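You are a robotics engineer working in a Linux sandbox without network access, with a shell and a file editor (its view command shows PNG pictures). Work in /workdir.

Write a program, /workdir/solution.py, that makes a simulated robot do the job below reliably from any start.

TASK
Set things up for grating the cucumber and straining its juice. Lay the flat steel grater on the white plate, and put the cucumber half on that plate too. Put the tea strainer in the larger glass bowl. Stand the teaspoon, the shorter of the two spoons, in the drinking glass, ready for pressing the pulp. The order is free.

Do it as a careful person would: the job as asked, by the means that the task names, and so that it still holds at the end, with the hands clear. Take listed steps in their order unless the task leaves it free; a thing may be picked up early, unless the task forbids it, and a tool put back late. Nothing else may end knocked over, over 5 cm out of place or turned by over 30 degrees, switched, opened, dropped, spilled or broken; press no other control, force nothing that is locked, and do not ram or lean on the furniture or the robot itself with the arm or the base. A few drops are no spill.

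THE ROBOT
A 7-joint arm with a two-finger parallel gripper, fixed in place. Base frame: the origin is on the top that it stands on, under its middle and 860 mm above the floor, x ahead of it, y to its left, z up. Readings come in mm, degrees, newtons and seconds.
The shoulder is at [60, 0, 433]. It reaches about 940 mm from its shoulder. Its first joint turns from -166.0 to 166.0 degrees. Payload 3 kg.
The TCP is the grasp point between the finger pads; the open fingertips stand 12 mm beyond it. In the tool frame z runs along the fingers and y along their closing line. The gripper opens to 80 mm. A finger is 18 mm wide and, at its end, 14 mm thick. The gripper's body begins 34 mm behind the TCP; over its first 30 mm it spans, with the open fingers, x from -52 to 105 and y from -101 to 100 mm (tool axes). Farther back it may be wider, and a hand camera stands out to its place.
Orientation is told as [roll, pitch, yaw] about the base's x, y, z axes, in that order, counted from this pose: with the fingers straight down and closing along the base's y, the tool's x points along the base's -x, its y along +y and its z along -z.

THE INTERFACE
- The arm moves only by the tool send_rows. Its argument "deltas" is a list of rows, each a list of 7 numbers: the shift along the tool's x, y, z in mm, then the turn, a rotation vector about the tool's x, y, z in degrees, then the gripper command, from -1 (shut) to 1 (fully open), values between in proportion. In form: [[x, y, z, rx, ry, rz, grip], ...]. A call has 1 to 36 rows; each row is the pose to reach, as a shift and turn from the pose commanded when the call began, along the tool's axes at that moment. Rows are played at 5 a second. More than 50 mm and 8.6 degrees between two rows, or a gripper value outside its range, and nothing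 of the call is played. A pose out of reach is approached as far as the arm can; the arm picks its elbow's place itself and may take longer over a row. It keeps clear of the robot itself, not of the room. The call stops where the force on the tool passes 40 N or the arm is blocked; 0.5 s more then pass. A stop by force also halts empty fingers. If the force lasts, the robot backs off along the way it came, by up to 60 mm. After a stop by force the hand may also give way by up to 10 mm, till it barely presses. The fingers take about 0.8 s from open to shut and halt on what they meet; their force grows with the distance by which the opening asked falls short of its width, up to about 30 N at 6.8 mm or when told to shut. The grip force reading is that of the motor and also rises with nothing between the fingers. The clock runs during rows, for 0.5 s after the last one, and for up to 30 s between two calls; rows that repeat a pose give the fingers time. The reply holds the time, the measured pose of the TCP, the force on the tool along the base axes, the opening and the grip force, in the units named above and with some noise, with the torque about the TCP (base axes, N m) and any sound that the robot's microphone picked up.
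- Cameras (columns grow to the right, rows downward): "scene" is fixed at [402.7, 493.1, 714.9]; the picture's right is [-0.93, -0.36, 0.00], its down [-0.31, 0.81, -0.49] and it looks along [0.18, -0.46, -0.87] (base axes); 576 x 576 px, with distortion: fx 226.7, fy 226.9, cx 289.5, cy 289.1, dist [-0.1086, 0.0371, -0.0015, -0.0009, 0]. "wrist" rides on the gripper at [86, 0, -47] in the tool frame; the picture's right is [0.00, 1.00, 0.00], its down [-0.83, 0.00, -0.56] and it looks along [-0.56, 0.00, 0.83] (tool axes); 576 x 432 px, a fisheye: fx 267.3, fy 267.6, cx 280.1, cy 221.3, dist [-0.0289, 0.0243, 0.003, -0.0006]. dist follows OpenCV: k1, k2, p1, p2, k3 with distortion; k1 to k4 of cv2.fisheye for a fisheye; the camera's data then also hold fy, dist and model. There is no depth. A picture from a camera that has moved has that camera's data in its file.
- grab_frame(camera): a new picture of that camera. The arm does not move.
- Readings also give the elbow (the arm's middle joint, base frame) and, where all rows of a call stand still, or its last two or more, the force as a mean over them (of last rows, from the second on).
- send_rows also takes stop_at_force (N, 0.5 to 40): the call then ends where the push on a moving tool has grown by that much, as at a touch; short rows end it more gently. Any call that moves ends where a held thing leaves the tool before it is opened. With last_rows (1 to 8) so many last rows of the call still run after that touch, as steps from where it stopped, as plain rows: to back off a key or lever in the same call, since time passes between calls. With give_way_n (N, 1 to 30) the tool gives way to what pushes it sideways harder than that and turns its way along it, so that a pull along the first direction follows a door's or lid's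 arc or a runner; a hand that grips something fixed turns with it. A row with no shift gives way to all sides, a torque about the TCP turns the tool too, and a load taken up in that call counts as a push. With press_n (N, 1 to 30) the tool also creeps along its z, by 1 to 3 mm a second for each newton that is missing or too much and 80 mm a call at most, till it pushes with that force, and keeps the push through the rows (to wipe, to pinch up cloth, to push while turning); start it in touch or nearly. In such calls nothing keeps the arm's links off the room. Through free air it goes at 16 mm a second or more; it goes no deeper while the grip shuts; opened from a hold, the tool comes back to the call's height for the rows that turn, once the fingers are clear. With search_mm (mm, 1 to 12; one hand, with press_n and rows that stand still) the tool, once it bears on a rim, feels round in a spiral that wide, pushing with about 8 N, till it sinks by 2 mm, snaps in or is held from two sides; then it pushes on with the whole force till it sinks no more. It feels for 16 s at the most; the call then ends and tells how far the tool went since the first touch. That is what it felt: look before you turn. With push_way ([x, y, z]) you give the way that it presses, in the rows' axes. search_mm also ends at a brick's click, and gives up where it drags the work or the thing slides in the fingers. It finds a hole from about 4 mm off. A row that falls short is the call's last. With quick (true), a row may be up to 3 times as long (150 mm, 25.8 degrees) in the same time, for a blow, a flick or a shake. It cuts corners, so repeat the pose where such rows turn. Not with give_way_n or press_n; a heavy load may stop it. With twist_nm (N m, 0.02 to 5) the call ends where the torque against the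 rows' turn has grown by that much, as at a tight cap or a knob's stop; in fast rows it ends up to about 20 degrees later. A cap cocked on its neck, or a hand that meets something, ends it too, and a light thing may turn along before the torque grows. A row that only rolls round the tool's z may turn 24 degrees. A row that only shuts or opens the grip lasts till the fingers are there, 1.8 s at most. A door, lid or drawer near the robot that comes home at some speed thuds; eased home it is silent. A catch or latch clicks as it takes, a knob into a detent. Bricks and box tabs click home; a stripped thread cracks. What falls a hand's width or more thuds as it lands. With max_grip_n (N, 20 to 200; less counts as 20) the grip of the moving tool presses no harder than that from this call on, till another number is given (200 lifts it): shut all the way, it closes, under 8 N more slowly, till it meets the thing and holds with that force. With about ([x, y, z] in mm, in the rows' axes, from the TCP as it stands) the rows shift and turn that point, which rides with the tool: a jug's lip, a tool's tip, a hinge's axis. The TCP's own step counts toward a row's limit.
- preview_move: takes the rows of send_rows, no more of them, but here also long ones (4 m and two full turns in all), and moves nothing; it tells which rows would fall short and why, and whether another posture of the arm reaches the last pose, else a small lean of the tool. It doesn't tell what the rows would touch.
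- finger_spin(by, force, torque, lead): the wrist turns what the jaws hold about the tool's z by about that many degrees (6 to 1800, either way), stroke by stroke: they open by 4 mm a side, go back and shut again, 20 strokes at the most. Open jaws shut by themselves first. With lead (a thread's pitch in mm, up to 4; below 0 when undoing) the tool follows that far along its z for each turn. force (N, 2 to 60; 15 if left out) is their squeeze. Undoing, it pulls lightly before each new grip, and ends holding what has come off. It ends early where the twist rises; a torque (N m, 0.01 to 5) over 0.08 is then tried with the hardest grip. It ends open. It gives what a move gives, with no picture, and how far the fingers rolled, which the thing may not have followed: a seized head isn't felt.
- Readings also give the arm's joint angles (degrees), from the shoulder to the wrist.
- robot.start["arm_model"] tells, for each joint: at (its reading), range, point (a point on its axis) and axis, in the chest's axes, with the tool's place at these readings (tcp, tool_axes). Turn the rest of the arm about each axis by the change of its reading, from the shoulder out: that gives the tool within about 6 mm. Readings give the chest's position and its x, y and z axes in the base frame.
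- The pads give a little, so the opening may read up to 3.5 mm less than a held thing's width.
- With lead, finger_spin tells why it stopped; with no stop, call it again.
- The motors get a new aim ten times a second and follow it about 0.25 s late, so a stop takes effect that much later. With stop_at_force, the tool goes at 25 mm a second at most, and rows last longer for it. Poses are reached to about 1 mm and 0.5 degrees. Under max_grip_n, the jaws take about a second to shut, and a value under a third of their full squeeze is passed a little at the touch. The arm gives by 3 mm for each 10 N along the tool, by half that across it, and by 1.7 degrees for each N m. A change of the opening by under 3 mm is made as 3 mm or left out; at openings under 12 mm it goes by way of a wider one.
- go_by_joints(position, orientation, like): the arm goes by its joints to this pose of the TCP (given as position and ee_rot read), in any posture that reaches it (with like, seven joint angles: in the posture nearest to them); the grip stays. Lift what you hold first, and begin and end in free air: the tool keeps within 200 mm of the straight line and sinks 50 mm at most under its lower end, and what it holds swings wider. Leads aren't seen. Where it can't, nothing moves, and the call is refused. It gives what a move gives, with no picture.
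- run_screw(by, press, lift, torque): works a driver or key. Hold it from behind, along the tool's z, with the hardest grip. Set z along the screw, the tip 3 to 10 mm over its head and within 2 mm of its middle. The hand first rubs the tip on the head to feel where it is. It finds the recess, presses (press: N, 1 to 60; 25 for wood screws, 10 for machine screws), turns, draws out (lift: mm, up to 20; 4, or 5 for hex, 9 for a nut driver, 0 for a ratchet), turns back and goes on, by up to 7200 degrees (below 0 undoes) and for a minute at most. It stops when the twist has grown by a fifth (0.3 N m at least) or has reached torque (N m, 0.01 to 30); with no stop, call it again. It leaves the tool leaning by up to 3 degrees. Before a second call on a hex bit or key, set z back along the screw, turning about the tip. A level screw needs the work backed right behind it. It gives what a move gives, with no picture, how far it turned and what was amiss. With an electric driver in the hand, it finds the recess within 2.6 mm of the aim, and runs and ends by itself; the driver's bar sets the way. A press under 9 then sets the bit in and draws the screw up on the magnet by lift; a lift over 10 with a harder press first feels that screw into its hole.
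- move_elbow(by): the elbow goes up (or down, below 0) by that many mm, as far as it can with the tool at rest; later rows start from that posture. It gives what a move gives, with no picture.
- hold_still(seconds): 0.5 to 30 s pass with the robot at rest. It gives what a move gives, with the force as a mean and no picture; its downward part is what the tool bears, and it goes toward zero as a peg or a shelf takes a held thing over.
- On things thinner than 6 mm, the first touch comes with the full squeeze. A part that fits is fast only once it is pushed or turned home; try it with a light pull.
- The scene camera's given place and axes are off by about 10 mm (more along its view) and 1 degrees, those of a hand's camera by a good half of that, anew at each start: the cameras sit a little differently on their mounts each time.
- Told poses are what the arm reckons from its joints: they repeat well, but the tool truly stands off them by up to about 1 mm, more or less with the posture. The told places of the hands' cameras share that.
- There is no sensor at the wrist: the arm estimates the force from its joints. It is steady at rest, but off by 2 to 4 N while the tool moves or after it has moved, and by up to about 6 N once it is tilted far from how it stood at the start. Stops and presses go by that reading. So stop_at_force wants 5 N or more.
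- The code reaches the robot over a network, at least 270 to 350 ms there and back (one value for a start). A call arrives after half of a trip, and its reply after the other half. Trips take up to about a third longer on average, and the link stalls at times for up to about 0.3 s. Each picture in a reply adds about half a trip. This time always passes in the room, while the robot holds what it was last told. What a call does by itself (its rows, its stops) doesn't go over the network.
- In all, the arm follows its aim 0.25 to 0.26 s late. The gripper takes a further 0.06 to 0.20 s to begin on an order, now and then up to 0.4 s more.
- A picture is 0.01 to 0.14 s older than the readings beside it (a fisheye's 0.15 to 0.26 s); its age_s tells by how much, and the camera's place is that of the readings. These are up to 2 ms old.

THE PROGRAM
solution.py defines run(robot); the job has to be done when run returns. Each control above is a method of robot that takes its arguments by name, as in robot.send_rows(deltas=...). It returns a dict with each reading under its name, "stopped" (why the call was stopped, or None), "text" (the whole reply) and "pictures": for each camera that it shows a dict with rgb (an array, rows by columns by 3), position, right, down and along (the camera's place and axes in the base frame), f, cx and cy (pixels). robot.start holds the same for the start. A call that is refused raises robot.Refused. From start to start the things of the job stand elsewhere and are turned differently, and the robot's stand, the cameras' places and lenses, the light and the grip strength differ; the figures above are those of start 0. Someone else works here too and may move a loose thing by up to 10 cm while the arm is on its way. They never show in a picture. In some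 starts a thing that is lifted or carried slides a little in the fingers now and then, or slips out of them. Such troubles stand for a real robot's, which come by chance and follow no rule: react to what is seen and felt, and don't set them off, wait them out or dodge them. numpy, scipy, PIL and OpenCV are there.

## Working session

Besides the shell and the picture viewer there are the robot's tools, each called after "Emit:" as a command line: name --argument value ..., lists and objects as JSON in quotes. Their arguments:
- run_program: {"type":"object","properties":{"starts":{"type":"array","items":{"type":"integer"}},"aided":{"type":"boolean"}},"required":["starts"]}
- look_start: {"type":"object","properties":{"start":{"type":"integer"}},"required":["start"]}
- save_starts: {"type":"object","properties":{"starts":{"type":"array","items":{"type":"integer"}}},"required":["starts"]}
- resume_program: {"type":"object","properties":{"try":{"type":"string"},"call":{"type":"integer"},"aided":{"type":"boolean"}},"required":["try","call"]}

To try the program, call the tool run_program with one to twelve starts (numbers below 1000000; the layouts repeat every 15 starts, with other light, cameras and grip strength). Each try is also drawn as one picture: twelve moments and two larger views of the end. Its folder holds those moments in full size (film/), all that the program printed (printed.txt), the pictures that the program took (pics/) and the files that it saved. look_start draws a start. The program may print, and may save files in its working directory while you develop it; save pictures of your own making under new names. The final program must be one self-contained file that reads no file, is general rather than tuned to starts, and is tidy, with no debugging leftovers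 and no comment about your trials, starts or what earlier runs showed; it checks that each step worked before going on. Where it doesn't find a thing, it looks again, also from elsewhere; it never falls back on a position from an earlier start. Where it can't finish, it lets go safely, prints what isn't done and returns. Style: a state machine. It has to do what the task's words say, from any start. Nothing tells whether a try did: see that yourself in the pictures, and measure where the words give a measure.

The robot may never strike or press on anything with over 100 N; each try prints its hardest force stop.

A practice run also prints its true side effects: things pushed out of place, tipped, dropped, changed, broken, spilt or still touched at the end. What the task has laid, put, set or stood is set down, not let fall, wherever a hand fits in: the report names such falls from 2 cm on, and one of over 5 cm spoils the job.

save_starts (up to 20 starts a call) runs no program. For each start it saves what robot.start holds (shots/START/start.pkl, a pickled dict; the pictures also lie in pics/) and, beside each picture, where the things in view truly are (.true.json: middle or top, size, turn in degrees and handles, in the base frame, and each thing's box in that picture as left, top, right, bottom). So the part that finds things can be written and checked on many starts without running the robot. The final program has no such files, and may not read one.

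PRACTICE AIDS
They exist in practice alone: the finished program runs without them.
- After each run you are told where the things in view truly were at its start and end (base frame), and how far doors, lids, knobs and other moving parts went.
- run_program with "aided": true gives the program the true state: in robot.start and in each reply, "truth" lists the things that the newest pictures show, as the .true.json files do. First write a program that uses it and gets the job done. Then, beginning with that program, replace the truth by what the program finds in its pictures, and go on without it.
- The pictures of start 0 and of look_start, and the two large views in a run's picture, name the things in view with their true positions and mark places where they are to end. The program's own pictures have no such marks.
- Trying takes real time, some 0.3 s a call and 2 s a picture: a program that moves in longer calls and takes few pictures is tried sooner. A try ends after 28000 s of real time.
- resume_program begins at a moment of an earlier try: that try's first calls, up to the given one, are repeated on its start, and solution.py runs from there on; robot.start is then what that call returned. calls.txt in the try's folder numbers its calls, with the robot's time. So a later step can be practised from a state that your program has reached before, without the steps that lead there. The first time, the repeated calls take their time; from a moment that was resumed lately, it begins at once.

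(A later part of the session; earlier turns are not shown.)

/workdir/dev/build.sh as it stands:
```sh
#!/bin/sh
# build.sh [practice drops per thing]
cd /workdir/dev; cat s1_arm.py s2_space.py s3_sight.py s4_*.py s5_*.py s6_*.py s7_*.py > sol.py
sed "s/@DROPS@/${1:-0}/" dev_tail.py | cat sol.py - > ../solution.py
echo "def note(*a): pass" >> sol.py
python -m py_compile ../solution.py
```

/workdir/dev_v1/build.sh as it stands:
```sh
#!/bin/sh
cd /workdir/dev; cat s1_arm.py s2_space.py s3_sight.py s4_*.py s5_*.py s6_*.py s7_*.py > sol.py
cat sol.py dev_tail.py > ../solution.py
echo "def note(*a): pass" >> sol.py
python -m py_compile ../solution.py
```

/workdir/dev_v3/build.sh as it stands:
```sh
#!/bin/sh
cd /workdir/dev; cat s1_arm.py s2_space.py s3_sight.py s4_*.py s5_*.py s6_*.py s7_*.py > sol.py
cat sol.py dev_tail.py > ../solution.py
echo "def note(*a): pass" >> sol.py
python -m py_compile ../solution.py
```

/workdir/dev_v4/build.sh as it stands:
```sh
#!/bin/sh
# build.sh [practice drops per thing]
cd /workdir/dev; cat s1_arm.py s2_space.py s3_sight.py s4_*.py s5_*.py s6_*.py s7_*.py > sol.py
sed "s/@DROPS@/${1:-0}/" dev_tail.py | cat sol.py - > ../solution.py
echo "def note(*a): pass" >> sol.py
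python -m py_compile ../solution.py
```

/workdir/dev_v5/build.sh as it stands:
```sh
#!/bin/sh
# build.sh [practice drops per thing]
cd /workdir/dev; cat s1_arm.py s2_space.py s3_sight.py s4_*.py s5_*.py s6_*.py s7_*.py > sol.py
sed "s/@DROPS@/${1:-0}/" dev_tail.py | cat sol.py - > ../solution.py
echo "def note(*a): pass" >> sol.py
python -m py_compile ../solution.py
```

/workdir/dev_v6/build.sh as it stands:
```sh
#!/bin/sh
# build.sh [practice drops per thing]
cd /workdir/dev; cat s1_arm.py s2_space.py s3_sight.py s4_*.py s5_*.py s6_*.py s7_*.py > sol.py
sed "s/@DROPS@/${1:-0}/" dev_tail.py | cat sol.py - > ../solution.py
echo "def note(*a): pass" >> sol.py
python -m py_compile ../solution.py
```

```bash
cd /workdir/dev && cat s6_plan.py; cat t8.py; cat lg.sh sm.sh
```

```text
# ---------------------------------------------------------------- planning

TIP_PRESS = 1.5         # how far the fingertips are told to go into the table, so that they surely touch it
TOUCH = 8.0             # N, at which a way down ends
LAST_LOOK = 38.0        # how far over the end of a way down the last picture is taken
HANDY_REACH = 680.0     # up to here a thing on the table can be taken from any side
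DRAG_PRESS, DRAG_LENGTH = 10.0, 75.0
AWKWARD = 8.0           # the cost of a plan from which it may be better to move the thing and take it anew


@dataclass
class Move:
    """The corners of a way that leads from free air to a pose at the work, and the posture at its start."""
    way: np.ndarray
    posture: np.ndarray
    cost: float
    drag: np.ndarray = None     # the shift by which a thing is dragged from the way's end

    def near_end(self):
        """The pose on the last leg from which a last look is taken."""
        leg = (self.way[-2] - self.way[-1])[:3, 3]
        return shifted(self.way[-1], leg * min(1, LAST_LOOK / leg[2]))

    def way_back(self, pose):
        """The corners that lead back to the start, if the tool stands on the way."""
        gaps = [length(between(a, b, 5)[:, :3, 3] - pose[:3, 3]).min() for a, b in zip(self.way, self.way[1:])]
        return self.way[np.argmin(gaps)::-1] if min(gaps) < 20 else []


def grasps(thing, grip, space):
    """Free tool poses for taking the thing where it lies by that grip, and their costs."""
    tilt, roll, flip = combinations((-43, -30, -15, 0, 15, 25, 35, 43), (0, -4, 4, -8, 8, -13, 13), (0, 180))
    pose, point = grip.turned(thing.pose), apply(thing.pose, [grip.point])
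    own_roll = np.degrees(np.arcsin(pose[2, 1])) * np.sign(pose[2, 2])
    across = frame(point, heading(pose[:2, 0]), 0, own_roll) @ frame(yaw=grip.yaw, roll=roll)
    poses = across @ frame(pitch=-tilt) @ frame(yaw=flip) @ DOWN
    tips, cover = apply(poses, fingertip_corners(grip.width))[..., 2], thing.cover(pose)
    floor = max(space.floor(point)[0], (cover[:, 2] - cover[:, 3]).min() - 1)
    rise = np.maximum(floor - TIP_PRESS - tips.min(-1), 0) / across[:, 2, 2]
    poses = shifted(poses, rise[:, None] * across[:, :3, 2])
    edge = apply(poses, fingertip_corners(0) * (1, 0, 1))[..., 2].min(-1) + grip.width / 2 * abs(across[:, 2, 1])
    depth = point[0, 2] - edge - TIP_PRESS
    held = apply(np.linalg.inv(poses), cover[:, :3])
    gaps = length(held[:, :, None] - HAND_BALLS[:, :3]) - cover[:, 3, None] - HAND_BALLS[:, 3]
    room = np.minimum(*(replace(space, opening=opening).hand_room(poses) for opening in (grip.opening, grip.width)))
    costs = (grip.cost + (tilt / 45) ** 2 + (roll / 7) ** 2 + np.where(flip, *thing.ways_round[::-1])
             + 2 * np.maximum(0, 1 - depth / 6) + np.maximum(0, 1 - room / 12) ** 2)
    good = (gaps.min((1, 2)) > 2) & (depth > 2.2) & (room > 0)
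    return [(pose, cost, grip) for pose, cost in zip(poses[good], costs[good])]


def moves_freely(thing, pose_at, space):
    """Whether the thing comes no nearer to an obstacle than it may, on a way given by its pose at each share."""
    covers = np.array([thing.cover(pose_at(share)) for share in (0, 0.3, 0.6, 1)])
    room = clearance(space.obstacles + space.vessels + STAND, covers[..., :3], covers[0, :, 3])
    return room.min() >= min(room[0] - 2, 0)


def from_above(pose, joints, opening, space, cost):
    """A move down to the pose, which is reached in that posture and with that opening; or None."""
    outward = unit(heading(pose[:2, 3]))
    for way in (UP - pose[:3, 2], UP, -pose[:3, 2], UP + 0.4 * outward, UP - 0.4 * outward):
        hover = shifted(pose, 85 * way / way[2])
        posture = replace(space, opening=opening).way_from(joints, between(pose, hover, 22))
        if posture is not None and space.hand_room(hover) > 0:
            return Move(np.array([hover, pose]), posture, cost)
    return None


def lean_cost(height):
    """The cost of setting a thing down with a tool whose z axis has this upward part."""
    return (np.degrees(np.arccos(np.clip(-height, -1, 1))) / 60) ** 2


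def pick_moves(thing, grips, places, space, near, misses):
    """Yields (move, grip, least cost with a placing) for the ways of taking the thing, the cheapest first.

    Grips that have missed cost more.
    """
    grips = [grip for grip in grips if moves_freely(thing, partial(grip.turned, thing.pose), space)]
    options = [option for grip in grips for option in grasps(thing, grip, space)]
    if not options:
        return
    poses, costs, grips = zip(*sorted(options, key=lambda option: option[1])[:1000])
    poses = np.array(poses)
    joints, strain = space.best_postures(poses, near)
    costs = costs + strain + [1.5 * misses.count(grip) for grip in grips]
    least = costs + (places[1] + lean_cost(poses[:, :3, 2] @ thing.pose[:3, :3] @ places[0][:, 2, :3].T)).min(1)
    for i in np.argsort(least)[:np.isfinite(least).sum()]:
        move = from_above(poses[i], joints[i], grips[i].opening, space, costs[i])
        if move is not None:
            yield move, grips[i], least[i]


def drag_move(thing, shifts, shift_costs, space, near):
    """The cheapest way to press the shut fingertips on the thing and drag it by one of the shifts, or None."""
    free = [moves_freely(thing, lambda share: shifted(thing.pose, share * shift), space) for shift in shifts]
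    shifts, shift_costs, shut = shifts[free], shift_costs[free], replace(space, opening=0)
    spot, yaw, tilt = combinations(range(len(thing.pressable)), range(0, 360, 15), (-35, -20, 0, 20, 35))
    points = apply(thing.pose, thing.pressable[spot.astype(int)])
    edges = np.column_stack([np.sign(tilt) * FINGERTIP[0], 0 * tilt, 0 * tilt + FINGERTIP[2]])
    poses = frame(points, yaw, -tilt) @ DOWN @ frame(-edges)
    room = shut.hand_room(poses)
    if not len(shifts) or room.max() <= 0:
        return None
    levers = points - thing.middle()
    costs = ((tilt / 45) ** 2 + length(levers) / 25 + np.maximum(0, 1 - room / 12) ** 2)[room > 0]
    poses, levers = poses[room > 0], levers[room > 0]
    joints, strain = shut.best_postures(poses, near, tries=5)
    costs = (costs + strain)[:, None] + shift_costs - levers @ shifts.T / (60 * DRAG_LENGTH)
    for i, k in zip(*np.unravel_index(np.argsort(costs, None)[:min(np.isfinite(costs).sum(), 200)], costs.shape)):
        end = shifted(poses[i], shifts[k])
        if shut.way_from(joints[i], through([poses[i], end, shifted(end, 60 * UP)], 15)) is not None:
            move = from_above(poses[i], joints[i], 0, space, costs[i, k])
            if move is not None:
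                return replace(move, drag=shifts[k])
    return None


def place_move(places, costs, rise, held, space, near):
    """The cheapest way to bring a thing, held at that pose in the tool frame, to one of the places, or None."""
    poses = places @ np.linalg.inv(held)
    room = space.hand_room(poses)
    costs = costs + np.maximum(0, 1 - space.load_room(space.obstacles, poses) / 35) ** 2
    poses, costs = poses[room > 0], (costs + 2 * np.maximum(0, 1 - room / 12) ** 2)[room > 0]
    if not len(poses):
        return None
    joints, strain = space.best_postures(poses, near, tries=5)
    costs = costs + strain + lean_cost(poses[:, 2, 2])
    for i in np.argsort(costs)[:min(np.isfinite(costs).sum(), 45)]:
        hover = shifted(poses[i], rise * UP)
        posture = space.way_from(joints[i], between(poses[i], hover, 20))
        if posture is not None and replace(space, load=NO_LOAD).way_from(joints[i], way_out(poses[i])) is not None:
            return Move(np.array([hover, poses[i]]), posture, costs[i])
    return None


def from_aside(move, target, space, free, shows):
    """The placing move with a start beside the target, from where the load comes in low over the rim.

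    The space is that of the move, free is that of the travel to it, and shows tells whether a start has a view
    of the target. The move stays as it is if there is no such way.
    """
    (radius, rim), pose = target.wall[-1], move.way[-1]
    points = apply(pose, space.load[:, :3])
    over = shifted(pose, (rim + 12 - (points[:, 2] - space.load[:, 3]).min()) * UP)
    sunk = (apply(over, free.load[:, :3])[:, 2] - free.load[:, 3]).min()
    options = []
    for direction in unit(np.arange(0, 360, 15)):
        shifts = np.outer(np.arange(40, 400, 10), direction)
        clear = (length((points + shifts[:, None] - target.pose[:3, 3])[..., :2]) - space.load[:, 3]).min(1) > radius + 20
        beside = shifted(over, shifts[clear.argmax()])
        start = shifted(beside, max(rim + 15 - sunk, 5) * UP)
        room = min(space.hand_room(through([over, beside, start], 15)).min(), free.hand_room(start))
        if room > 0:
            cost = (pose_gap(over, beside)[0] / 80 + max(0, 1 - room / 20) + 4 * (not shows(start))
                    + 3 * np.clip(1 - free.clutter_room(free.clutter, start) / 30, 0, 1.5)
                    + max(0, length(apply(start, space.load[:, :3]).mean(0)[:2]) - HANDY_REACH) / 50)
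            options.append((cost, np.array([start, beside, over, pose])))
    for _, way in sorted(options, key=lambda option: option[0]):
        posture = space.way_from(move.posture, through([move.way[0], *way[2::-1]], 20))
        if posture is not None and within_limits(posture) and free.travel_room(posture)[:2].min() > 0:
            return Move(way, posture, move.cost)
    return move


def way_out(pose):
    """Poses that draw the fingers off a thing, first along themselves and then up."""
    back = shifted(pose, -40 * pose[:3, 2])
    return through([pose, back, shifted(back, 45 * UP)], 12)


def viewpoints(place, distance, slant, space, near, others, vain=(), across=None):
    """Postures for looking at a place, the best first. A load is kept low and out of the way.

    They stand apart from the other camera poses, and are also turned otherwise than those that were in vain.
    """
    loaded = len(space.load) > 0
    slants, sides, rolls, past = combinations((0, 15, 30, 45, 55, 63)[:5 + loaded], range(0, 360, 30),
                                              range(0, 360, 30), (-38, 38) if loaded else (0,))
    cameras = frame(place, sides, slants) @ frame([0, 0, distance], rolls - sides, 0, 168) @ frame(pitch=past)
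    poses = cameras @ np.linalg.inv(CAMERA)
    costs = 0.7 * ((slants - slant) / 15) ** 2
    for other in (*others, *vain):
        costs += 6 * np.maximum(0, 1 - length(cameras[:, :3, 3] - other[:3, 3]) / (0.6 * distance))
    for other in vain:
        costs += 2 * np.maximum(0, (cameras[:, :3, :3] * other[:3, :3]).sum((1, 2)) - 1)
    if loaded:
        height = space.load_middle(poses)[:, 0, 2] - max(CARRY_HEIGHT, 2 * place[2])
        costs += 4 * (height > 0) + np.maximum(height, 0) / 15
    if across is not None:
        costs += 2 * (1 - (cameras[:, :3, 0] @ across) ** 2)
    free = (space.hand_room(poses) > 20) & (poses[:, 2, 3] > (FLAT_THINGS if loaded else TALL_THINGS) + 15)
    joints, strain = space.best_postures(poses[free], near, tries=5)
    room = space.travel_room(joints)
    costs = costs[free] + strain + length(joints - near) / 200 + 4 * (room[:, -1] < 15)
    costs[room[:, :-1].min(-1) < 5] = np.inf
    return joints[np.argsort(costs)[:min(np.isfinite(costs).sum(), 4)]]
from sol import *
import base,time,pickle,sys
MT=pickle.load(open('mt2.pkl','rb'))
NAMES={'spoon':'tablespoon','large glass bowl':'large bowl','tumbler':'drinking glass','small glass bowl':'small bowl','dip dish':'dish','rose water bottle':'bottle'}
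def tpose(t): return frame([*t['centre'][:2],0],t['yaw']+(90 if t['name']=='grater' else 0))
class R: pass
def setup(i,views=False):
    D=base.data(i); r=R(); r.start=D['start']; P=Program(r); S=P.scene; S.mount,S.table=MT[i]
    S.overview=[View(s['pic'],s['pose'],s['width'],S.mount) for s in D['shots'] if s['tag']=='survey'][:None if views else 1]
    for s in ([D['start']]+D['shots'])[::-1]:
        for t in s['truth']:
            n=NAMES.get(t['name'],t['name'])
            if n in S.things: S.things[n].pose=tpose(t)
    return P
def desc(P,cost,errand,move,grip):
    held=np.linalg.inv(move.way[-1])@P.thing.pose; g=np.linalg.inv(held); pl=P.placing(errand,P.places(errand),held,grip,move.posture)
    z=g[:3,2]; W=pl.way[-1]@held
    return W,f"{P.thing.name[:6]} x{grip.point[0]:.0f} y{grip.yaw:.0f} a{np.degrees(np.arctan2(z[0],-z[2])):.0f} b{np.degrees(np.arcsin(z[1])):.0f} cam{'+' if g[0,0]>0 else '-'} c{move.cost:.1f}+{pl.cost:.1f} t{np.degrees(np.arccos(-pl.way[-1][2,2])):.0f}"+(f" s{np.degrees(np.arccos(W[2,2])):.0f}" if 'tea' in P.thing.name else '')
def job(P,j):
    P.take_up(j); out=[]
    for k in range(3):
        j.tries+=1; b=P.plan(Errand.DELIVER,[g for g in j.thing.grips if not g.for_parking])
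        if b[0]>AWKWARD*(1+j.thing.handled*j.tries/2): b=min(b,P.plan(Errand.PARK,j.thing.grips),key=lambda p:p[0])
        if b[2] is None: out.append(j.thing.name+' NONE'); break
        W,d=desc(P,*b); out.append(('PARK ' if b[1] is Errand.PARK else '')+d); P.thing.pose=W; P.thing.handled=True
        if b[1] is not Errand.PARK: break
    return ' > '.join(out)
if __name__=='__main__':
  for i in map(int,sys.argv[1:]):
    P=setup(i,True); t0=time.time()
    print(i,' | '.join(job(P,j) for j in P.jobs),round(time.time()-t0),flush=True)
#!/bin/sh
# compact log: lg.sh RUN
grep -v -e '^    [a-z]' -e '^== CHOOSE' -e '^== LIFT' -e '^== GRASP' -e '^== APPROACH' -e '^== LOWER' -e '^== RECOVER' -e '^== CARRY' -e '^== PLACE' /workdir/runs/$1/log.txt | sed -e 's/\.0\([],]\)/\1/g' -e 's/\.0 / /g' -e 's/, /,/g' -e 's/^   / /' -e 's/the force on the tool/force/' | cut -c1-170
#!/bin/sh
# short summary: sm.sh RUNPREFIX
for d in /workdir/runs/$1_*; do s=$(basename $d); echo "#### $s"; ./lg.sh $s | grep -e '^[A-Z]' -e 'left the tool' -e 'practice' -e 'blocked' -e 'passed' -e DANG -e FINISH -e 'plan.*PARK' -e 'plan.*DRAG' -e 'SURVEY [a-z]' -e Traceback -e Error | grep -v -e '^Done' -e 'SURVEY  call' -e 'has slipped out' | cut -c1-100; done
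```

```bash
cd /workdir/dev && (python t8.py 0 1 2 3 4 5 6 > /tmp/t8a.txt 2>&1 & python t8.py 7 8 9 10 11 12 13 14 > /tmp/t8b.txt 2>&1; wait); cat /tmp/t8a.txt /tmp/t8b.txt
```

```text
0 grater x32 y0 a0 b-0 cam- c1.6+0.2 t4 | cucumb x8 y0 a-0 b0 cam+ c0.3+1.3 t0 | tea st x-10 y0 a15 b0 cam- c0.7+0.7 t18 s33 | teaspo x-38 y0 a15 b4 cam+ c2.0+1.9 t51 s66 7
1 grater x32 y0 a-15 b0 cam- c2.0+0.6 t19 | cucumb x8 y0 a0 b0 cam- c0.3+1.5 t0 | tea st x-10 y0 a0 b-0 cam- c0.3+1.1 t33 s33 | teaspo x-48 y0 a25 b-0 cam+ c1.9+0.8 t36 s61 7
2 grater x32 y0 a0 b-0 cam- c1.6+0.2 t4 | cucumb x8 y0 a-0 b0 cam+ c0.4+1.5 t0 | PARK tea st x44 y50 a-20 b-23 cam- c3.0+3.7 t30 s0 > tea st x-10 y0 a15 b0 cam- c0.5+0.7 t18 s33 | teaspo x-48 y0 a25 b-0 cam+ c2.5+1.3 t36 s61 8
3 grater x32 y0 a-15 b-0 cam- c2.0+0.6 t19 | cucumb x8 y0 a-0 b0 cam+ c0.3+1.4 t0 | tea st x-10 y0 a0 b-4 cam- c1.4+1.5 t33 s33 | teaspo x-48 y0 a15 b-0 cam+ c1.7+1.0 t46 s61 8
4 grater x32 y0 a0 b0 cam- c1.7+0.3 t4 | cucumb x8 y0 a-0 b0 cam+ c0.4+1.4 t0 | tea st x-10 y0 a0 b4 cam- c0.7+3.3 t33 s33 | teaspo x-48 y0 a25 b-0 cam+ c1.8+0.7 t36 s61 9
5 grater x65 y0 a-15 b-0 cam- c3.5+0.7 t19 | cucumb x8 y0 a0 b-0 cam- c0.5+1.5 t0 | PARK tea st x44 y-50 a-31 b31 cam- c3.4+2.9 t43 s0 > tea st x-10 y0 a15 b0 cam- c0.6+0.7 t18 s33 | teaspo x-48 y0 a15 b-0 cam+ c1.7+1.0 t46 s61 8
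6 grater x32 y0 a0 b0 cam- c1.6+0.2 t4 | cucumb x8 y0 a0 b0 cam- c0.4+1.5 t0 | tea st x-10 y0 a15 b0 cam- c1.1+0.9 t18 s33 | teaspo x-48 y0 a15 b0 cam+ c1.6+1.7 t46 s61 8
7 grater x32 y0 a0 b0 cam- c1.8+0.2 t4 | cucumb x8 y0 a0 b-0 cam- c0.4+1.4 t0 | tea st x-10 y0 a15 b-0 cam- c1.1+0.8 t18 s33 | teaspo x-48 y0 a25 b0 cam+ c2.4+0.9 t36 s61 4
8 PARK grater x-62 y0 a15 b-0 cam+ c4.6+2.4 t15 > grater x32 y0 a0 b-0 cam- c1.3+0.1 t4 | cucumb x8 y0 a-0 b0 cam+ c0.3+1.6 t0 | tea st x-10 y0 a35 b0 cam+ c2.6+0.5 t2 s33 | PARK teaspo x5 y0 a-15 b-4 cam+ c3.1+2.6 t16 s0 > teaspo x-48 y0 a15 b0 cam+ c1.9+3.6 t64 s78 11
9 grater x32 y0 a0 b-0 cam- c1.6+0.2 t4 | cucumb x8 y0 a-0 b0 cam+ c0.3+1.4 t0 | tea st x-10 y0 a15 b-4 cam- c1.1+1.3 t18 s33 | teaspo x-17 y0 a15 b-0 cam+ c1.0+3.0 t46 s61 9
10 grater x32 y0 a25 b0 cam+ c2.3+0.7 t21 | cucumb x8 y0 a35 b-0 cam+ c1.1+1.8 t35 | PARK tea st x44 y35 a-25 b-17 cam- c2.9+1.4 t30 s0 > tea st x-10 y0 a0 b0 cam- c0.4+1.4 t33 s33 | teaspo x-48 y0 a25 b0 cam+ c1.9+1.0 t36 s61 8
11 grater x32 y0 a25 b0 cam+ c2.9+0.7 t21 | cucumb x8 y0 a0 b-0 cam- c0.4+1.3 t0 | tea st x-10 y0 a15 b-0 cam- c1.8+1.2 t18 s33 | teaspo x-48 y0 a25 b-0 cam+ c2.0+0.7 t36 s61 6
12 grater x32 y0 a0 b-0 cam- c1.5+0.2 t4 | cucumb x8 y0 a-0 b0 cam+ c0.3+1.4 t0 | PARK tea st x44 y-35 a-25 b17 cam- c3.6+2.2 t30 s0 > tea st x-10 y0 a15 b-4 cam- c1.6+1.3 t18 s33 | PARK teaspo x-17 y0 a-0 b8 cam+ c2.8+1.8 t8 s0 > teaspo x-48 y0 a15 b0 cam+ c1.7+2.9 t51 s65 15
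13 grater x32 y0 a0 b-0 cam- c1.7+0.3 t4 | cucumb x8 y0 a-0 b0 cam+ c0.4+1.4 t0 | tea st x-10 y0 a15 b-4 cam- c1.2+1.6 t18 s33 | teaspo x-48 y0 a15 b0 cam+ c1.8+1.1 t46 s61 8
14 grater x65 y0 a-15 b-0 cam- c3.0+0.5 t19 | cucumb x8 y0 a0 b-0 cam- c0.4+1.3 t0 | tea st x-10 y0 a-15 b0 cam- c2.2+2.2 t48 s33 | teaspo x-17 y0 a15 b-4 cam+ c1.4+3.1 t46 s61 6
```

```bash
cd /workdir/dev && cat s3_sight.py s4_things.py
```

```text
# ---------------------------------------------------------------- pictures

CAMERA = frame([86, 0, -47], yaw=90, roll=-34.25)       # the wrist camera in the tool frame, as told
PAD_CORNER = np.array([9.0, 49.3, 9.0])                 # outer tip corner of a dark pad, fingers open


def blur(image, sigma):
    if np.iscomplexobj(image):
        return blur(image.real, sigma) + 1j * blur(image.imag, sigma)
    return cv2.GaussianBlur(np.ascontiguousarray(image, np.float32), (0, 0), sigma)


def sample(image, spots):
    """The values of a real or complex image at pixel places given as column + 1j * row."""
    if np.iscomplexobj(image):
        return sample(image[..., None].view(np.float32), spots).view(np.complex64)[..., 0]
    places = np.ascontiguousarray(spots, np.complex64).reshape(-1, spots.shape[-1], 1).view(np.float32)
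    return cv2.remap(image, places, None, cv2.INTER_LINEAR).reshape(spots.shape + image.shape[2:])


def level_grid(pose, half, step, height=0.0):
    """Points of a level rectangle round a pose, as rows along its x axis."""
    xs, ys = (np.arange(-(h // step), h // step + 1) * step for h in half)
    return apply(pose, np.stack(np.broadcast_arrays(xs, ys[:, None], height), -1)).astype(np.float32)


class View:
    """A picture of the wrist camera, with that camera's pose and the parts that the hand hides."""

    def __init__(self, picture, tool, opening, mount):
        self.picture, self.tool, self.opening = picture, tool, opening
        self.told = frame(picture["position"])
        self.told[:3, :3] = Rotation.from_matrix(
            np.column_stack([picture["right"], picture["down"], picture["along"]])).as_matrix()
        self.rgb = np.asarray(picture["rgb"])
        self.set_mount(mount)

    def gray(self):
        return self.rgb.mean(-1, dtype=np.float32)

    def set_mount(self, mount):
        self.pose = self.told @ mount
        self.place = self.pose[:3, 3]
        self.open_part = np.zeros(self.rgb.shape[:2], np.uint8)
        self.open_part[4:390, 4:-4] = 1
        balls = np.vstack([finger_balls(self.opening), HAND_BALLS[HAND_BALLS[:, 0] == 9]])
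        middles = apply(self.tool, balls[:, :3])
        sizes = 1.3 * self.picture["f"] * balls[:, 3] / length(middles - self.place) + 6
        for spot, size in zip(self.project(middles)[0], sizes):
            cv2.circle(self.open_part, (int(spot.real), int(spot.imag)), int(size), 0, -1)

    def hide(self, balls):
        """Leaves out the part of the picture that a held thing covers, given balls round it in the tool frame."""
        corners = np.vstack([balls[:, :3] + np.outer(balls[:, 3] + 3, way) for way in np.r_[np.eye(3), -np.eye(3)]])
        spots = self.project(apply(self.tool, corners))[0]
        cv2.fillConvexPoly(self.open_part, cv2.convexHull(np.int32(np.column_stack([spots.real, spots.imag]))), 0)

    def project(self, points, pose=None):
        """Pixel places of the points, and for each 1 if it is in sight, else 0."""
        pose = (self.pose if pose is None else pose).astype(points.dtype)
        local = (points - pose[:3, 3]) @ pose[:3, :3]
        aside = np.hypot(local[..., 0], local[..., 1]) + 1e-6
        angle = np.arctan2(aside, local[..., 2])
        lens = self.picture
        bent = np.minimum(angle, 1.5)
        scale = bent * np.polyval(np.float32([*lens["dist"][3::-1], 1]), bent * bent) / aside
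        spots = lens["cx"] + lens["f"] * scale * local[..., 0] + 1j * (lens["cy"] + lens["fy"] * scale * local[..., 1])
        return spots, sample(self.open_part, spots) * (angle < 1.02)

    def field(self, kind, distance):
        """A map of the picture, at a scale that suits things so far away.

        "green" and "pink" tell how much a pixel has that colour, "busy" how much sharp detail lies round it,
        and "edges" the strength and doubled direction of the edge through it.
        """
        if kind in ("green", "pink"):
            return self.scaled_field(kind, 1.0)
        return self.scaled_field(kind, float(2 ** (np.clip(np.round(2 * np.log2(350 / distance)), 0, 4) / 2)))

    @lru_cache(maxsize=24)
    def scaled_field(self, kind, scale):
        gray = self.gray()
        lit = gray > 60
        if kind == "edges":
            down, right = np.gradient(blur(gray, 0.9 * np.sqrt(scale)))
            along = (1j * right - down) ** 2
            grain = 3 * np.median(abs(along[lit & (gray < 250)])) + 0.2
            here, around = blur(abs(along), scale), blur(abs(along), 4 * scale)
            return blur(along, scale) / (here + 1e-6) * np.maximum(here - 0.8 * around, 0) / (around + grain)
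        if kind == "busy":
            detail = blur(abs(blur(gray, 0.9) - blur(gray, 2.0)), 1.2 * scale)
            return np.clip((detail - 1.5 * np.median(detail[lit])) / 3, 0, 1)
        red, green, blue = (blur(self.rgb, scale) / np.float32(np.median(self.rgb[lit], axis=0))).transpose(2, 0, 1)
        lead = (np.minimum(green - blue, 2.5 * (green - red) + 0.3 * (green - blue)) if kind == "green"
                else np.minimum(red - green, 2.5 * (blue - green)) - 0.25 * green)
        return np.clip(5 * lead / (green + 0.05) - 0.3, 0, 1)

    def weight(self, points):
        """How much the view counts at these points: the nearer the more, and from afar the steeper the more."""
        distance = length(points - self.place)
        steepness = np.maximum((self.place[2] - points[..., 2]) / distance, 2 - distance / 150)
        return (300 / np.maximum(distance, 220)) ** 3 * np.clip(steepness, 0, 1)

    def share_in_sight(self, points, tool):
        """What share of the points the camera would see with the tool at another pose."""
        return self.project(points, tool @ np.linalg.inv(self.tool) @ self.pose)[1].mean()


def find_mount(views):
    """How the wrist camera truly sits on its mount, from where the open fingers' pads appear."""
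    view, step = views[0], 0.25
    gray = np.log(np.mean([v.gray() for v in views], axis=0) + 10)
    corners = []
    for side in (-1, 1):
        ys, zs = np.arange(20, 85, step), np.arange(-25, 45, step)
        plane = apply(view.tool, np.stack(np.broadcast_arrays(PAD_CORNER[0], side * ys, zs[:, None]), -1))
        spots = view.project(plane, view.told)[0]
        patch = blur(sample(gray, spots), 1.5)
        along, outward = np.gradient(patch)
        tip = cv2.blur(along, (26, 1), anchor=(25, 0))
        flank = cv2.blur(outward, (1, 40), anchor=(0, 39))
        dark = np.maximum(np.median(patch) - cv2.blur(patch, (26, 40), anchor=(25, 39)), 0)
        match = np.maximum(np.roll(tip, 4, axis=1), 0) * np.maximum(np.roll(flank, 4, axis=0), 0) * dark
        corners.append(spots.flat[match.argmax()])
    true = apply(view.tool, [PAD_CORNER * (1, -1, 1), PAD_CORNER])

    def misfit(x):
        miss = view.project(true, view.told @ frame(x[:3], x[3]))[0] - corners
        return np.r_[miss.real, miss.imag, x / (20, 20, 40, 2)]

    x = least_squares(misfit, np.zeros(4)).x
    return frame(x[:3], x[3]) if length(x[:3]) < 35 and abs(x[3]) < 3 else None


def find_table(views):
    """The table's frame and a score from 0 to 1: its top is a rectangle brighter than what lies round it."""
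    step, half = 5.0, 1600
    grid = level_grid(frame(), (half, half), step)
    slope, total = 0, 0.004
    for view in views:
        spots, seen = view.project(grid)
        down, right = np.gradient(blur(np.log(sample(blur(view.gray(), 1.0), spots) + 10), 1.0))
        weight = cv2.erode(seen, np.ones((9, 9), np.uint8)) * np.sqrt(view.weight(grid))
        slope, total = slope + weight * (right + 1j * down) / (np.hypot(right, down) + 0.015), total + weight
    slope = (slope / total).astype(np.complex64)
    wide, deep = (TABLE_HALF / step).astype(int)

    def best_at(yaw):
        turned = level_grid(frame(yaw=yaw) @ frame([0, TABLE_HALF[1] / 2, 0]), TABLE_HALF * (2, 1.5), step)
        local = sample(slope, (turned[..., 0] + half + 1j * (turned[..., 1] + half)) / step)
        local = local * np.complex64(np.exp(-1j * np.radians(yaw)))
        long, short = cv2.blur(local.imag.copy(), (2 * wide, 1)), cv2.blur(local.real.copy(), (1, 2 * deep))
        middles = np.s_[deep:-deep, wide:-wide]
        score = (1.5 * np.roll(long, deep, 0) - 0.5 * np.roll(long, -deep, 0)
                 + 0.5 * (np.roll(short, wide, 1) - np.roll(short, -wide, 1)))[middles]
        return float(score.max()), yaw, tuple(turned[middles].reshape(-1, 3)[score.argmax()])

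    rough = max(map(best_at, np.arange(-180, 180, 1.5)))[1]
    score, yaw, place = max(map(best_at, rough + np.arange(-1, 1.1, 0.25)))
    return frame(place, yaw), score


# ---------------------------------------------------------------- fitting shapes to pictures

ALL_FREEDOMS = ("x", "y", "z", "yaw", "pitch", "roll")


@dataclass
class Pattern:
    """Weighted points, with directions, at which a thing shows in one kind of map (see View.field)."""
    points: np.ndarray
    directions: np.ndarray
    weights: np.ndarray
    kind: str

    def __add__(self, other):
        return Pattern(np.vstack([self.points, other.points]), np.vstack([self.directions, other.directions]),
                       np.r_[self.weights, other.weights], self.kind)

    def moved(self, matrix):
        return Pattern(apply(matrix, self.points), self.directions @ matrix[:3, :3].T, self.weights, self.kind)

    def mirrored(self):
        return self + self.moved(np.diag([1.0, -1, 1, 1]))

    def shares(self):
        return (self.weights / self.weights[self.weights > 0].sum()).astype(np.float32)

    def reach(self):
        return length(self.points[:, :2]).max()

    def responses(self, points, directions, view):
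        """What the view shows at rows of points with their directions, and for each point 1 if it is in sight."""
        spots, seen = view.project(points)
        response = sample(view.field(self.kind, length(points.mean((0, 1)) - view.place)), spots)
        if self.kind == "edges":
            step = view.project(points + directions)[0] - spots + 1e-6
            response = np.minimum((response * step.conj() / step).real, 1.0)
        return response, seen

    def snapped(self, pose, view):
        """The points that the view shows clearly, each moved sideways onto the very edge that it shows there."""
        placed, offsets = self.moved(pose), np.linspace(-4, 4, 33)[:, None]
        sideways = np.cross(placed.directions, placed.points - view.place)
        points = placed.points + offsets[..., None] * sideways / length(sideways)[:, None]
        response, seen = self.responses(points, placed.directions, view)
        response = response * seen * (1 - (offsets / 6) ** 2)
        clear = np.nonzero(response.max(0) > 0.4)[0]
        return Pattern(points[response.argmax(0)[clear], clear], placed.directions[clear], self.weights[clear],
                       self.kind).moved(np.linalg.inv(pose))

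    def scores(self, poses, views):
        """How well the pattern fits the views at each of the poses, from 0 to 1."""
        points = apply(poses, self.points).astype(np.float32)
        directions = (self.directions @ np.swapaxes(poses[:, :3, :3], 1, 2)).astype(np.float32)
        found, total = 0, 0.05
        for view in views:
            response, seen = self.responses(points, directions, view)
            weight = seen * view.weight(points)
            found, total = found + weight * response, total + weight
        shown = (total > 0.06) @ np.maximum(self.shares(), 0)
        return (found / total) @ self.shares() / np.minimum(shown + 0.25, 1).clip(0.7)

    def refine(self, pose, views, freedoms=("x", "y", "yaw"), span=3.0, about=None):
        """The best fitting pose near the given one, and its score. The freedoms count in the frame about."""
        about = frame(pose[:3, 3], heading(pose[:2, 0])) if about is None else about
        steps = dict.fromkeys(ALL_FREEDOMS, np.zeros(3 ** len(freedoms)))
        steps.update(zip(freedoms, combinations(*[(0, -1, 1)] * len(freedoms))))
        shifts = np.column_stack([steps["x"], steps["y"], steps["z"]])
        turns = np.degrees([steps["yaw"], steps["pitch"], 3 * steps["roll"]]) / self.reach()
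        while span > 0.3:
            poses = about @ frame(span * shifts, *(span * turns)) @ np.linalg.inv(about) @ pose
            score = self.scores(poses, views)
            pose, span = poses[score.argmax()], span * (0.75 if score.argmax() else 0.5)
        return pose, float(score.max())


def line(corners, weight=1.0, spacing=5.0, kind="edges"):
    corners = np.array(corners, float)
    run = np.r_[0, np.cumsum(length(np.diff(corners, axis=0)))]
    stops = np.linspace(0, run[-1], max(2, round(run[-1] / spacing) + 1))
    ends = np.column_stack([np.interp(stops, run, c) for c in corners.T])
    steps = np.diff(ends, axis=0)
    return Pattern(ends[:-1] + steps / 2, steps / length(steps)[:, None], np.full(len(steps), weight), kind)


def oval(middle, half_length, half_width, weight=1.0, count=40, pitch=0.0, kind="edges"):
    angles, size = np.arange(count) * 360 / count, (half_length, half_width, 0)
    steps = unit(angles + 90) * size
    flat = Pattern(unit(angles) * size, steps / length(steps)[:, None], np.full(count, weight), kind)
    return flat.moved(frame(middle, pitch=pitch))


def ring(radius, height, weight=1.0, count=48, kind="edges"):
    return oval((0, 0, height), radius, radius, weight, count, kind=kind)


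def best_views(views, place, count=5):
    return sorted(views, key=lambda view: -float(view.weight(place) * view.project(place[None])[1][0]))[:count]


class Chart:
    """What several views show over a patch of the table, merged on a grid, level by level."""
    STEP, LEVEL, BORDER = 2.0, 8.0, 100

    def __init__(self, views, pose, half):
        self.views, self.yaw = views, heading(pose[:2, 0])
        self.grid = level_grid(pose, half, self.STEP)
        self.layers = {}

    def layer(self, kind, level):
        if (kind, level) not in self.layers:
            if len(self.layers) > 20:
                del self.layers[next(iter(self.layers))]
            height = (level + 0.5) * self.LEVEL
            grid = self.grid + np.float32([0, 0, height])
            found, total = np.zeros(grid.shape[:2], np.complex64), np.full(grid.shape[:2], 0.15, np.float32)
            for view in self.views:
                rows, columns = np.nonzero(view.project(grid[::16, ::16])[1] * view.weight(grid[::16, ::16]) > 0.04)
                if len(rows) < 2:
                    continue
                part = np.s_[max(16 * rows.min() - 16, 0):16 * rows.max() + 16,
                             max(16 * columns.min() - 16, 0):16 * columns.max() + 16]
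                spots, seen = view.project(grid[part])
                response = sample(view.field(kind, 0.7 * max(view.place[2] - height, 50)), spots)
                if kind == "edges":
                    edges, (down, right), response = response, np.gradient(spots), 0
                    for way in np.exp(1j * np.radians([0, 60, 120])).astype(np.complex64):
                        step = right * way.real + down * way.imag + 1e-6
                        response = response + np.minimum((edges * step.conj() / step).real, 1.0) * (way * way / 1.5)
                weight = seen * view.weight(grid[part])
                found[part] += weight * response
                total[part] += weight
            found /= total
            self.layers[kind, level] = [np.pad(part, self.BORDER) for part in (found.real, found.imag)]
        return self.layers[kind, level]

    def search(self, pattern, is_round, count):
        """The poses on the table at which the pattern fits best, clear of the robot's foot."""
        rows, columns = self.grid.shape[:2]
        best, best_yaw = np.zeros((rows, columns), np.float32), np.zeros((rows, columns), np.float32)
        for yaw in [0] if is_round else np.arange(0, 360, np.degrees(4 / pattern.reach())):
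            turned, score = pattern.moved(frame(yaw=yaw)), np.zeros_like(best)
            doubled = unit(2 * heading(turned.directions) * (pattern.kind == "edges"))[:, :2]
            cells = np.column_stack([np.round(turned.points[:, :2] / self.STEP) + self.BORDER,
                                     np.maximum(turned.points[:, 2], 0) // self.LEVEL]).astype(int)
            for (column, row, level), factors in zip(cells.tolist(), (doubled * pattern.shares()[:, None]).tolist()):
                for layer, factor in zip(self.layer(pattern.kind, level), factors):
                    cv2.scaleAdd(layer[row:row + rows, column:column + columns], factor, score, score)
            best_yaw[score > best] = yaw
            best = np.maximum(best, score)
        best[length(self.grid) < FOOT_RADIUS + (pattern.reach() if is_round else 10)] = 0
        poses = []
        for _ in range(count):
            row, column = np.unravel_index(best.argmax(), best.shape)
            poses.append(frame(self.grid[row, column], self.yaw + best_yaw[row, column]))
            cv2.circle(best, (int(column), int(row)), 5, 0, -1)
        return poses


def true_mount(mount, views, things):
    """Tilts the camera about the fingertips, which it has right already, till the views agree best on the things."""
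    pivot = frame(apply(np.linalg.inv(CAMERA @ mount), [PAD_CORNER * (1, 0, 1)])[0])
    chosen = [(thing, best_views(views, thing.pose[:3, 3], 6)) for thing in things]

    def agreement(candidate):
        for view in views:
            view.pose = view.told @ candidate
        return sum(thing.outline.refine(thing.pose, near, span=2.0)[1] for thing, near in chosen)

    for step in (0.4, 0.3, 0.15):
        tilts = frame((0, 0, 0), 0, *(step * combinations((0, -1, 1), (0, -1, 1))))
        mount = max(mount @ pivot @ tilts @ np.linalg.inv(pivot), key=agreement)
    agreement(mount)
    return mount
```

```bash
cd /workdir/dev && ./build.sh 1
```

```text
(no output)
```

Emit:
run_program --starts '[45,47,48,49,50]' --aided true

```text
start 45: the program ran to its end; ended at 2052 s after 843 calls; force stops 0; side effects: none; picture: runs/030_start45/film.png
truly, at the start (base frame, mm): grater middle [730.0, 50.0, 2.0], turned -9.0 degrees; plate middle [462.0, 289.0, 11.0], turned -168.0 degrees; cucumber half middle [565.0, -62.0, 19.0], turned -127.0 degrees; tea strainer middle [421.0, 100.0, 24.0], turned -177.0 degrees; large glass bowl middle [203.0, 461.0, 35.0], turned -5.0 degrees; teaspoon middle [823.0, 24.0, 7.0], turned -89.0 degrees; tumbler middle [780.0, 324.0, 46.0], turned -42.0 degrees; small glass bowl middle [250.0, 202.0, 24.0], turned 0.0 degrees
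truly, at the end (base frame, mm): grater middle [398.0, 255.0, 20.0], turned -31.0 degrees; plate middle [459.0, 288.0, 11.0], turned -168.0 degrees; cucumber half middle [502.0, 285.0, 25.0], turned -90.0 degrees; tea strainer middle [184.0, 419.0, 58.0], turned 78.0 degrees; large glass bowl middle [200.0, 457.0, 35.0], turned -10.0 degrees; teaspoon middle [792.0, 331.0, 66.0], turned -150.0 degrees; tumbler middle [780.0, 324.0, 46.0], turned -42.0 degrees; lid middle [450.0, 562.0, 144.0], turned 8.0 degrees; rose water bottle middle [450.0, 562.0, 74.0], turned 8.0 degrees; face cloth middle [-34.0, 502.0, 3.0], its own corners [[-155.0, 365.0, 4.0], [94.0, 378.0, 3.0], [83.0, 630.0, 4.0], [-166.0, 617.0, 4.0]], 100% lying open; small glass bowl middle [249.0, 202.0, 24.0], turned 0.0 degrees; lid middle [570.0, 567.0, 86.0], turned -6.0 degrees; gram flour jar middle [570.0, 567.0, 45.0], turned -6.0 degrees; green clay jar middle [232.0, 641.0, 617.0], turned -15.0 degrees
truly, parts that move: kitchen scale tare button slides from 0 (shut) to 2 (open) mm: -0 at the start, -0 to -0 on the way, -0 at the end; kettle switch turns from 0 (shut) to 14 (open) degrees: 0 at the start, 0 to 0 on the way, 0 at the end; kettle lid turns from 0 (shut) to 82 (open) degrees: -0 at the start, -0 to -0 on the way, -0 at the end

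start 47: the program ran to its end; ended at 788 s after 348 calls; force stops 0; side effects: cucumber half was let fall 4 cm into its place; picture: runs/030_start47/film.png
truly, at the start (base frame, mm): grater middle [447.0, -456.0, 2.0], turned -40.0 degrees; plate middle [376.0, -210.0, 11.0], turned -48.0 degrees; cucumber half middle [289.0, -394.0, 19.0], turned -165.0 degrees; tea strainer middle [119.0, -194.0, 24.0], turned -148.0 degrees; large glass bowl middle [384.0, 155.0, 35.0], turned -33.0 degrees; teaspoon middle [593.0, -571.0, 7.0], turned -17.0 degrees; tumbler middle [581.0, -142.0, 46.0], turned 2.0 degrees; oil dropper bottle middle [676.0, 111.0, 610.0], turned -49.0 degrees; oil dropper bottle middle [634.0, 153.0, 610.0], turned -55.0 degrees; clay mask jar middle [740.0, 47.0, 595.0], turned -43.0 degrees; lid middle [619.0, 125.0, 144.0], turned -37.0 degrees; lid middle [740.0, 47.0, 618.0], turned -43.0 degrees; lid middle [676.0, 111.0, 645.0], turned -49.0 degrees; lid middle [634.0, 153.0, 645.0], turned -55.0 degrees; lid middle [556.0, 214.0, 659.0], turned -18.0 degrees; lid middle [708.0, 43.0, 86.0], turned -51.0 degrees
truly, at the end (base frame, mm): grater middle [349.0, -257.0, 19.0], turned -60.0 degrees; plate middle [376.0, -210.0, 11.0], turned -48.0 degrees; cucumber half middle [362.0, -157.0, 25.0], turned -172.0 degrees; tea strainer middle [350.0, 150.0, 56.0], turned 11.0 degrees; large glass bowl middle [384.0, 155.0, 35.0], turned -33.0 degrees; teaspoon middle [569.0, -133.0, 66.0], turned -30.0 degrees; tumbler middle [581.0, -142.0, 46.0], turned 2.0 degrees; lid middle [619.0, 125.0, 144.0], turned -37.0 degrees; rose water bottle middle [619.0, 125.0, 74.0], turned -37.0 degrees; small glass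 bowl middle [221.0, 16.0, 24.0], turned -44.0 degrees; lid middle [708.0, 43.0, 86.0], turned -51.0 degrees; gram flour jar middle [708.0, 43.0, 45.0], turned -51.0 degrees; face cloth middle [225.0, 414.0, 3.0], its own corners [[42.0, 403.0, 4.0], [228.0, 236.0, 3.0], [398.0, 422.0, 4.0], [213.0, 589.0, 4.0]], 100% lying open; lid middle [796.0, -31.0, 86.0], turned -51.0 degrees; brown sugar jar middle [796.0, -31.0, 45.0], turned -51.0 degrees; coffee jar middle [556.0, 214.0, 617.0], turned -18.0 degrees
truly, parts that move: kettle switch turns from 0 (shut) to 14 (open) degrees: 0 at the start, 0 to 0 on the way, 0 at the end; kettle lid turns from 0 (shut) to 82 (open) degrees: -0 at the start, -0 to -0 on the way, -0 at the end; kitchen scale tare button slides from 0 (shut) to 2 (open) mm: -0 at the start, -0 to -0 on the way, -0 at the end

start 48: the program ran to its end; ended at 2271 s after 778 calls; force stops 0; side effects: strainer was dropped, not set down; tea strainer was let fall 6 cm into its place; picture: runs/030_start48/film.png
truly, at the start (base frame, mm): grater middle [859.0, -102.0, 2.0], turned 87.0 degrees; plate middle [498.0, 227.0, 11.0], turned -73.0 degrees; cucumber half middle [559.0, -41.0, 19.0], turned -135.0 degrees; tea strainer middle [334.0, -39.0, 24.0], turned -51.0 degrees; large glass bowl middle [236.0, 454.0, 35.0], turned -104.0 degrees; teaspoon middle [706.0, 106.0, 7.0], turned 99.0 degrees; tumbler middle [703.0, 396.0, 46.0], turned -104.0 degrees; small glass bowl middle [250.0, 155.0, 24.0], turned 0.0 degrees
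truly, at the end (base frame, mm): grater middle [457.0, 196.0, 19.0], turned -30.0 degrees; plate middle [502.0, 225.0, 11.0], turned -73.0 degrees; cucumber half middle [546.0, 192.0, 25.0], turned 49.0 degrees; tea strainer middle [242.0, 416.0, 60.0], turned 51.0 degrees; large glass bowl middle [241.0, 455.0, 35.0], turned -106.0 degrees; teaspoon middle [714.0, 402.0, 67.0], turned -150.0 degrees; tumbler middle [703.0, 396.0, 46.0], turned -104.0 degrees; lid middle [685.0, 530.0, 86.0], turned -6.0 degrees; lid middle [570.0, 520.0, 86.0], turned -6.0 degrees; brown sugar jar middle [685.0, 530.0, 45.0], turned -6.0 degrees; gram flour jar middle [570.0, 520.0, 45.0], turned -6.0 degrees; lid middle [880.0, 515.0, 93.0], turned 10.0 degrees; lid middle [450.0, 515.0, 144.0], turned 8.0 degrees; honey jar middle [880.0, 515.0, 48.0], turned 10.0 degrees; rose water bottle middle [450.0, 515.0, 74.0], turned 8.0 degrees; spoon middle [885.0, 175.0, 9.0], turned 93.0 degrees
truly, parts that move: kitchen scale tare button slides from 0 (shut) to 2 (open) mm: -0 at the start, -0 to -0 on the way, -0 at the end; kettle switch turns from 0 (shut) to 14 (open) degrees: 0 at the start, 0 to 0 on the way, 0 at the end; top sink unit drawer slides from 0 (shut) to 475 (open) mm: 0 at the start, 0 to 0 on the way, 0 at the end; kettle lid turns from 0 (shut) to 82 (open) degrees: -0 at the start, -0 to -0 on the way, -0 at the end

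start 49: the program ran to its end; ended at 2488 s after 895 calls; force stops 0; side effects: teaspoon was dropped, not set down; grater was let fall 5 cm into its place; picture: runs/030_start49/film.png
truly, at the start (base frame, mm): grater middle [539.0, -511.0, 2.0], turned -95.0 degrees; plate middle [455.0, -105.0, 11.0], turned 50.0 degrees; cucumber half middle [222.0, -332.0, 19.0], turned 66.0 degrees; tea strainer middle [343.0, -278.0, 24.0], turned -30.0 degrees; large glass bowl middle [519.0, 217.0, 35.0], turned 52.0 degrees; teaspoon middle [603.0, -260.0, 7.0], turned 111.0 degrees; tumbler middle [868.0, -214.0, 46.0], turned 70.0 degrees; oats jar middle [476.0, 328.0, 617.0], turned 13.0 degrees; lid middle [688.0, 123.0, 144.0], turned -37.0 degrees; small glass bowl middle [292.0, 9.0, 24.0], turned -45.0 degrees; rice flour jar middle [377.0, 381.0, 617.0], turned -33.0 degrees; green clay jar middle [546.0, 289.0, 617.0], turned -60.0 degrees; coffee jar middle [591.0, 178.0, 617.0], turned -18.0 degrees; face cloth middle [260.0, 379.0, 3.0], its own corners [[78.0, 368.0, 4.0], [263.0, 201.0, 3.0], [434.0, 387.0, 4.0], [248.0, 553.0, 4.0]], 100% lying open; lid middle [476.0, 328.0, 659.0], turned 13.0 degrees; rose water bottle middle [688.0, 123.0, 74.0], turned -37.0 degrees
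truly, at the end (base frame, mm): grater middle [456.0, -120.0, 29.0], turned -56.0 degrees; plate middle [485.0, -42.0, 11.0], turned 50.0 degrees; cucumber half middle [468.0, -75.0, 25.0], turned 179.0 degrees; tea strainer middle [547.0, 185.0, 58.0], turned 131.0 degrees; large glass bowl middle [520.0, 216.0, 35.0], turned 54.0 degrees; teaspoon middle [903.0, -270.0, 7.0], turned 180.0 degrees; tumbler middle [868.0, -214.0, 46.0], turned 70.0 degrees; lid middle [688.0, 123.0, 144.0], turned -37.0 degrees; rose water bottle middle [688.0, 123.0, 74.0], turned -37.0 degrees; small glass bowl middle [292.0, 9.0, 24.0], turned -45.0 degrees; face cloth middle [260.0, 379.0, 3.0], its own corners [[78.0, 368.0, 4.0], [263.0, 201.0, 3.0], [434.0, 387.0, 4.0], [248.0, 553.0, 4.0]], 100% lying open; lid middle [776.0, 41.0, 86.0], turned -51.0 degrees; gram flour jar middle [776.0, 41.0, 45.0], turned -51.0 degrees; green clay jar middle [546.0, 289.0, 617.0], turned -60.0 degrees; coffee jar middle [591.0, 178.0, 617.0], turned -18.0 degrees; oats jar middle [476.0, 328.0, 617.0], turned 13.0 degrees
truly, parts that move: kettle lid turns from 0 (shut) to 82 (open) degrees: -0 at the start, -0 to -0 on the way, -0 at the end; kettle switch turns from 0 (shut) to 14 (open) degrees: 0 at the start, 0 to 0 on the way, 0 at the end; kitchen scale tare button slides from 0 (shut) to 2 (open) mm: -0 at the start, -0 to -0 on the way, -0 at the end

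start 50: the program ran to its end; ended at 1093 s after 484 calls; force stops 0; side effects: none; picture: runs/030_start50/film.png
truly, at the start (base frame, mm): grater middle [17.0, -874.0, 2.0], turned 6.0 degrees; plate middle [191.0, -466.0, 11.0], turned -14.0 degrees; cucumber half middle [-5.0, -688.0, 19.0], turned -115.0 degrees; tea strainer middle [0.0, -200.0, 24.0], turned 0.0 degrees; large glass bowl middle [494.0, -222.0, 35.0], turned -35.0 degrees; teaspoon middle [172.0, -748.0, 7.0], turned -135.0 degrees; tumbler middle [418.0, -532.0, 46.0], turned 96.0 degrees; small glass bowl middle [208.0, -250.0, 24.0], turned -90.0 degrees
truly, at the end (base frame, mm): grater middle [162.0, -442.0, 18.0], turned -152.0 degrees; plate middle [189.0, -467.0, 11.0], turned -15.0 degrees; cucumber half middle [244.0, -446.0, 25.0], turned -10.0 degrees; tea strainer middle [466.0, -191.0, 57.0], turned -41.0 degrees; large glass bowl middle [493.0, -220.0, 35.0], turned -37.0 degrees; teaspoon middle [431.0, -519.0, 67.0], turned -119.0 degrees; tumbler middle [423.0, -529.0, 46.0], turned 96.0 degrees; lid middle [568.0, -450.0, 144.0], turned -82.0 degrees; rose water bottle middle [568.0, -450.0, 74.0], turned -82.0 degrees; face cloth middle [502.0, 33.0, 3.0], its own corners [[365.0, 155.0, 4.0], [378.0, -94.0, 3.0], [630.0, -83.0, 4.0], [617.0, 166.0, 4.0]], 100% lying open; small glass bowl middle [208.0, -250.0, 24.0], turned -90.0 degrees; lid middle [573.0, -570.0, 86.0], turned -96.0 degrees; gram flour jar middle [573.0, -570.0, 45.0], turned -96.0 degrees
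truly, parts that move: kettle switch turns from 0 (shut) to 14 (open) degrees: 0 at the start, 0 to 0 on the way, 0 at the end; kettle lid turns from 0 (shut) to 82 (open) degrees: -0 at the start, -0 to -0 on the way, -0 at the end; top sink unit drawer slides from 0 (shut) to 475 (open) mm: 0 at the start, 0 to 0 on the way, 0 at the end; kitchen scale tare button slides from 0 (shut) to 2 (open) mm: -0 at the start, -0 to -0 on the way, -0 at the end
```

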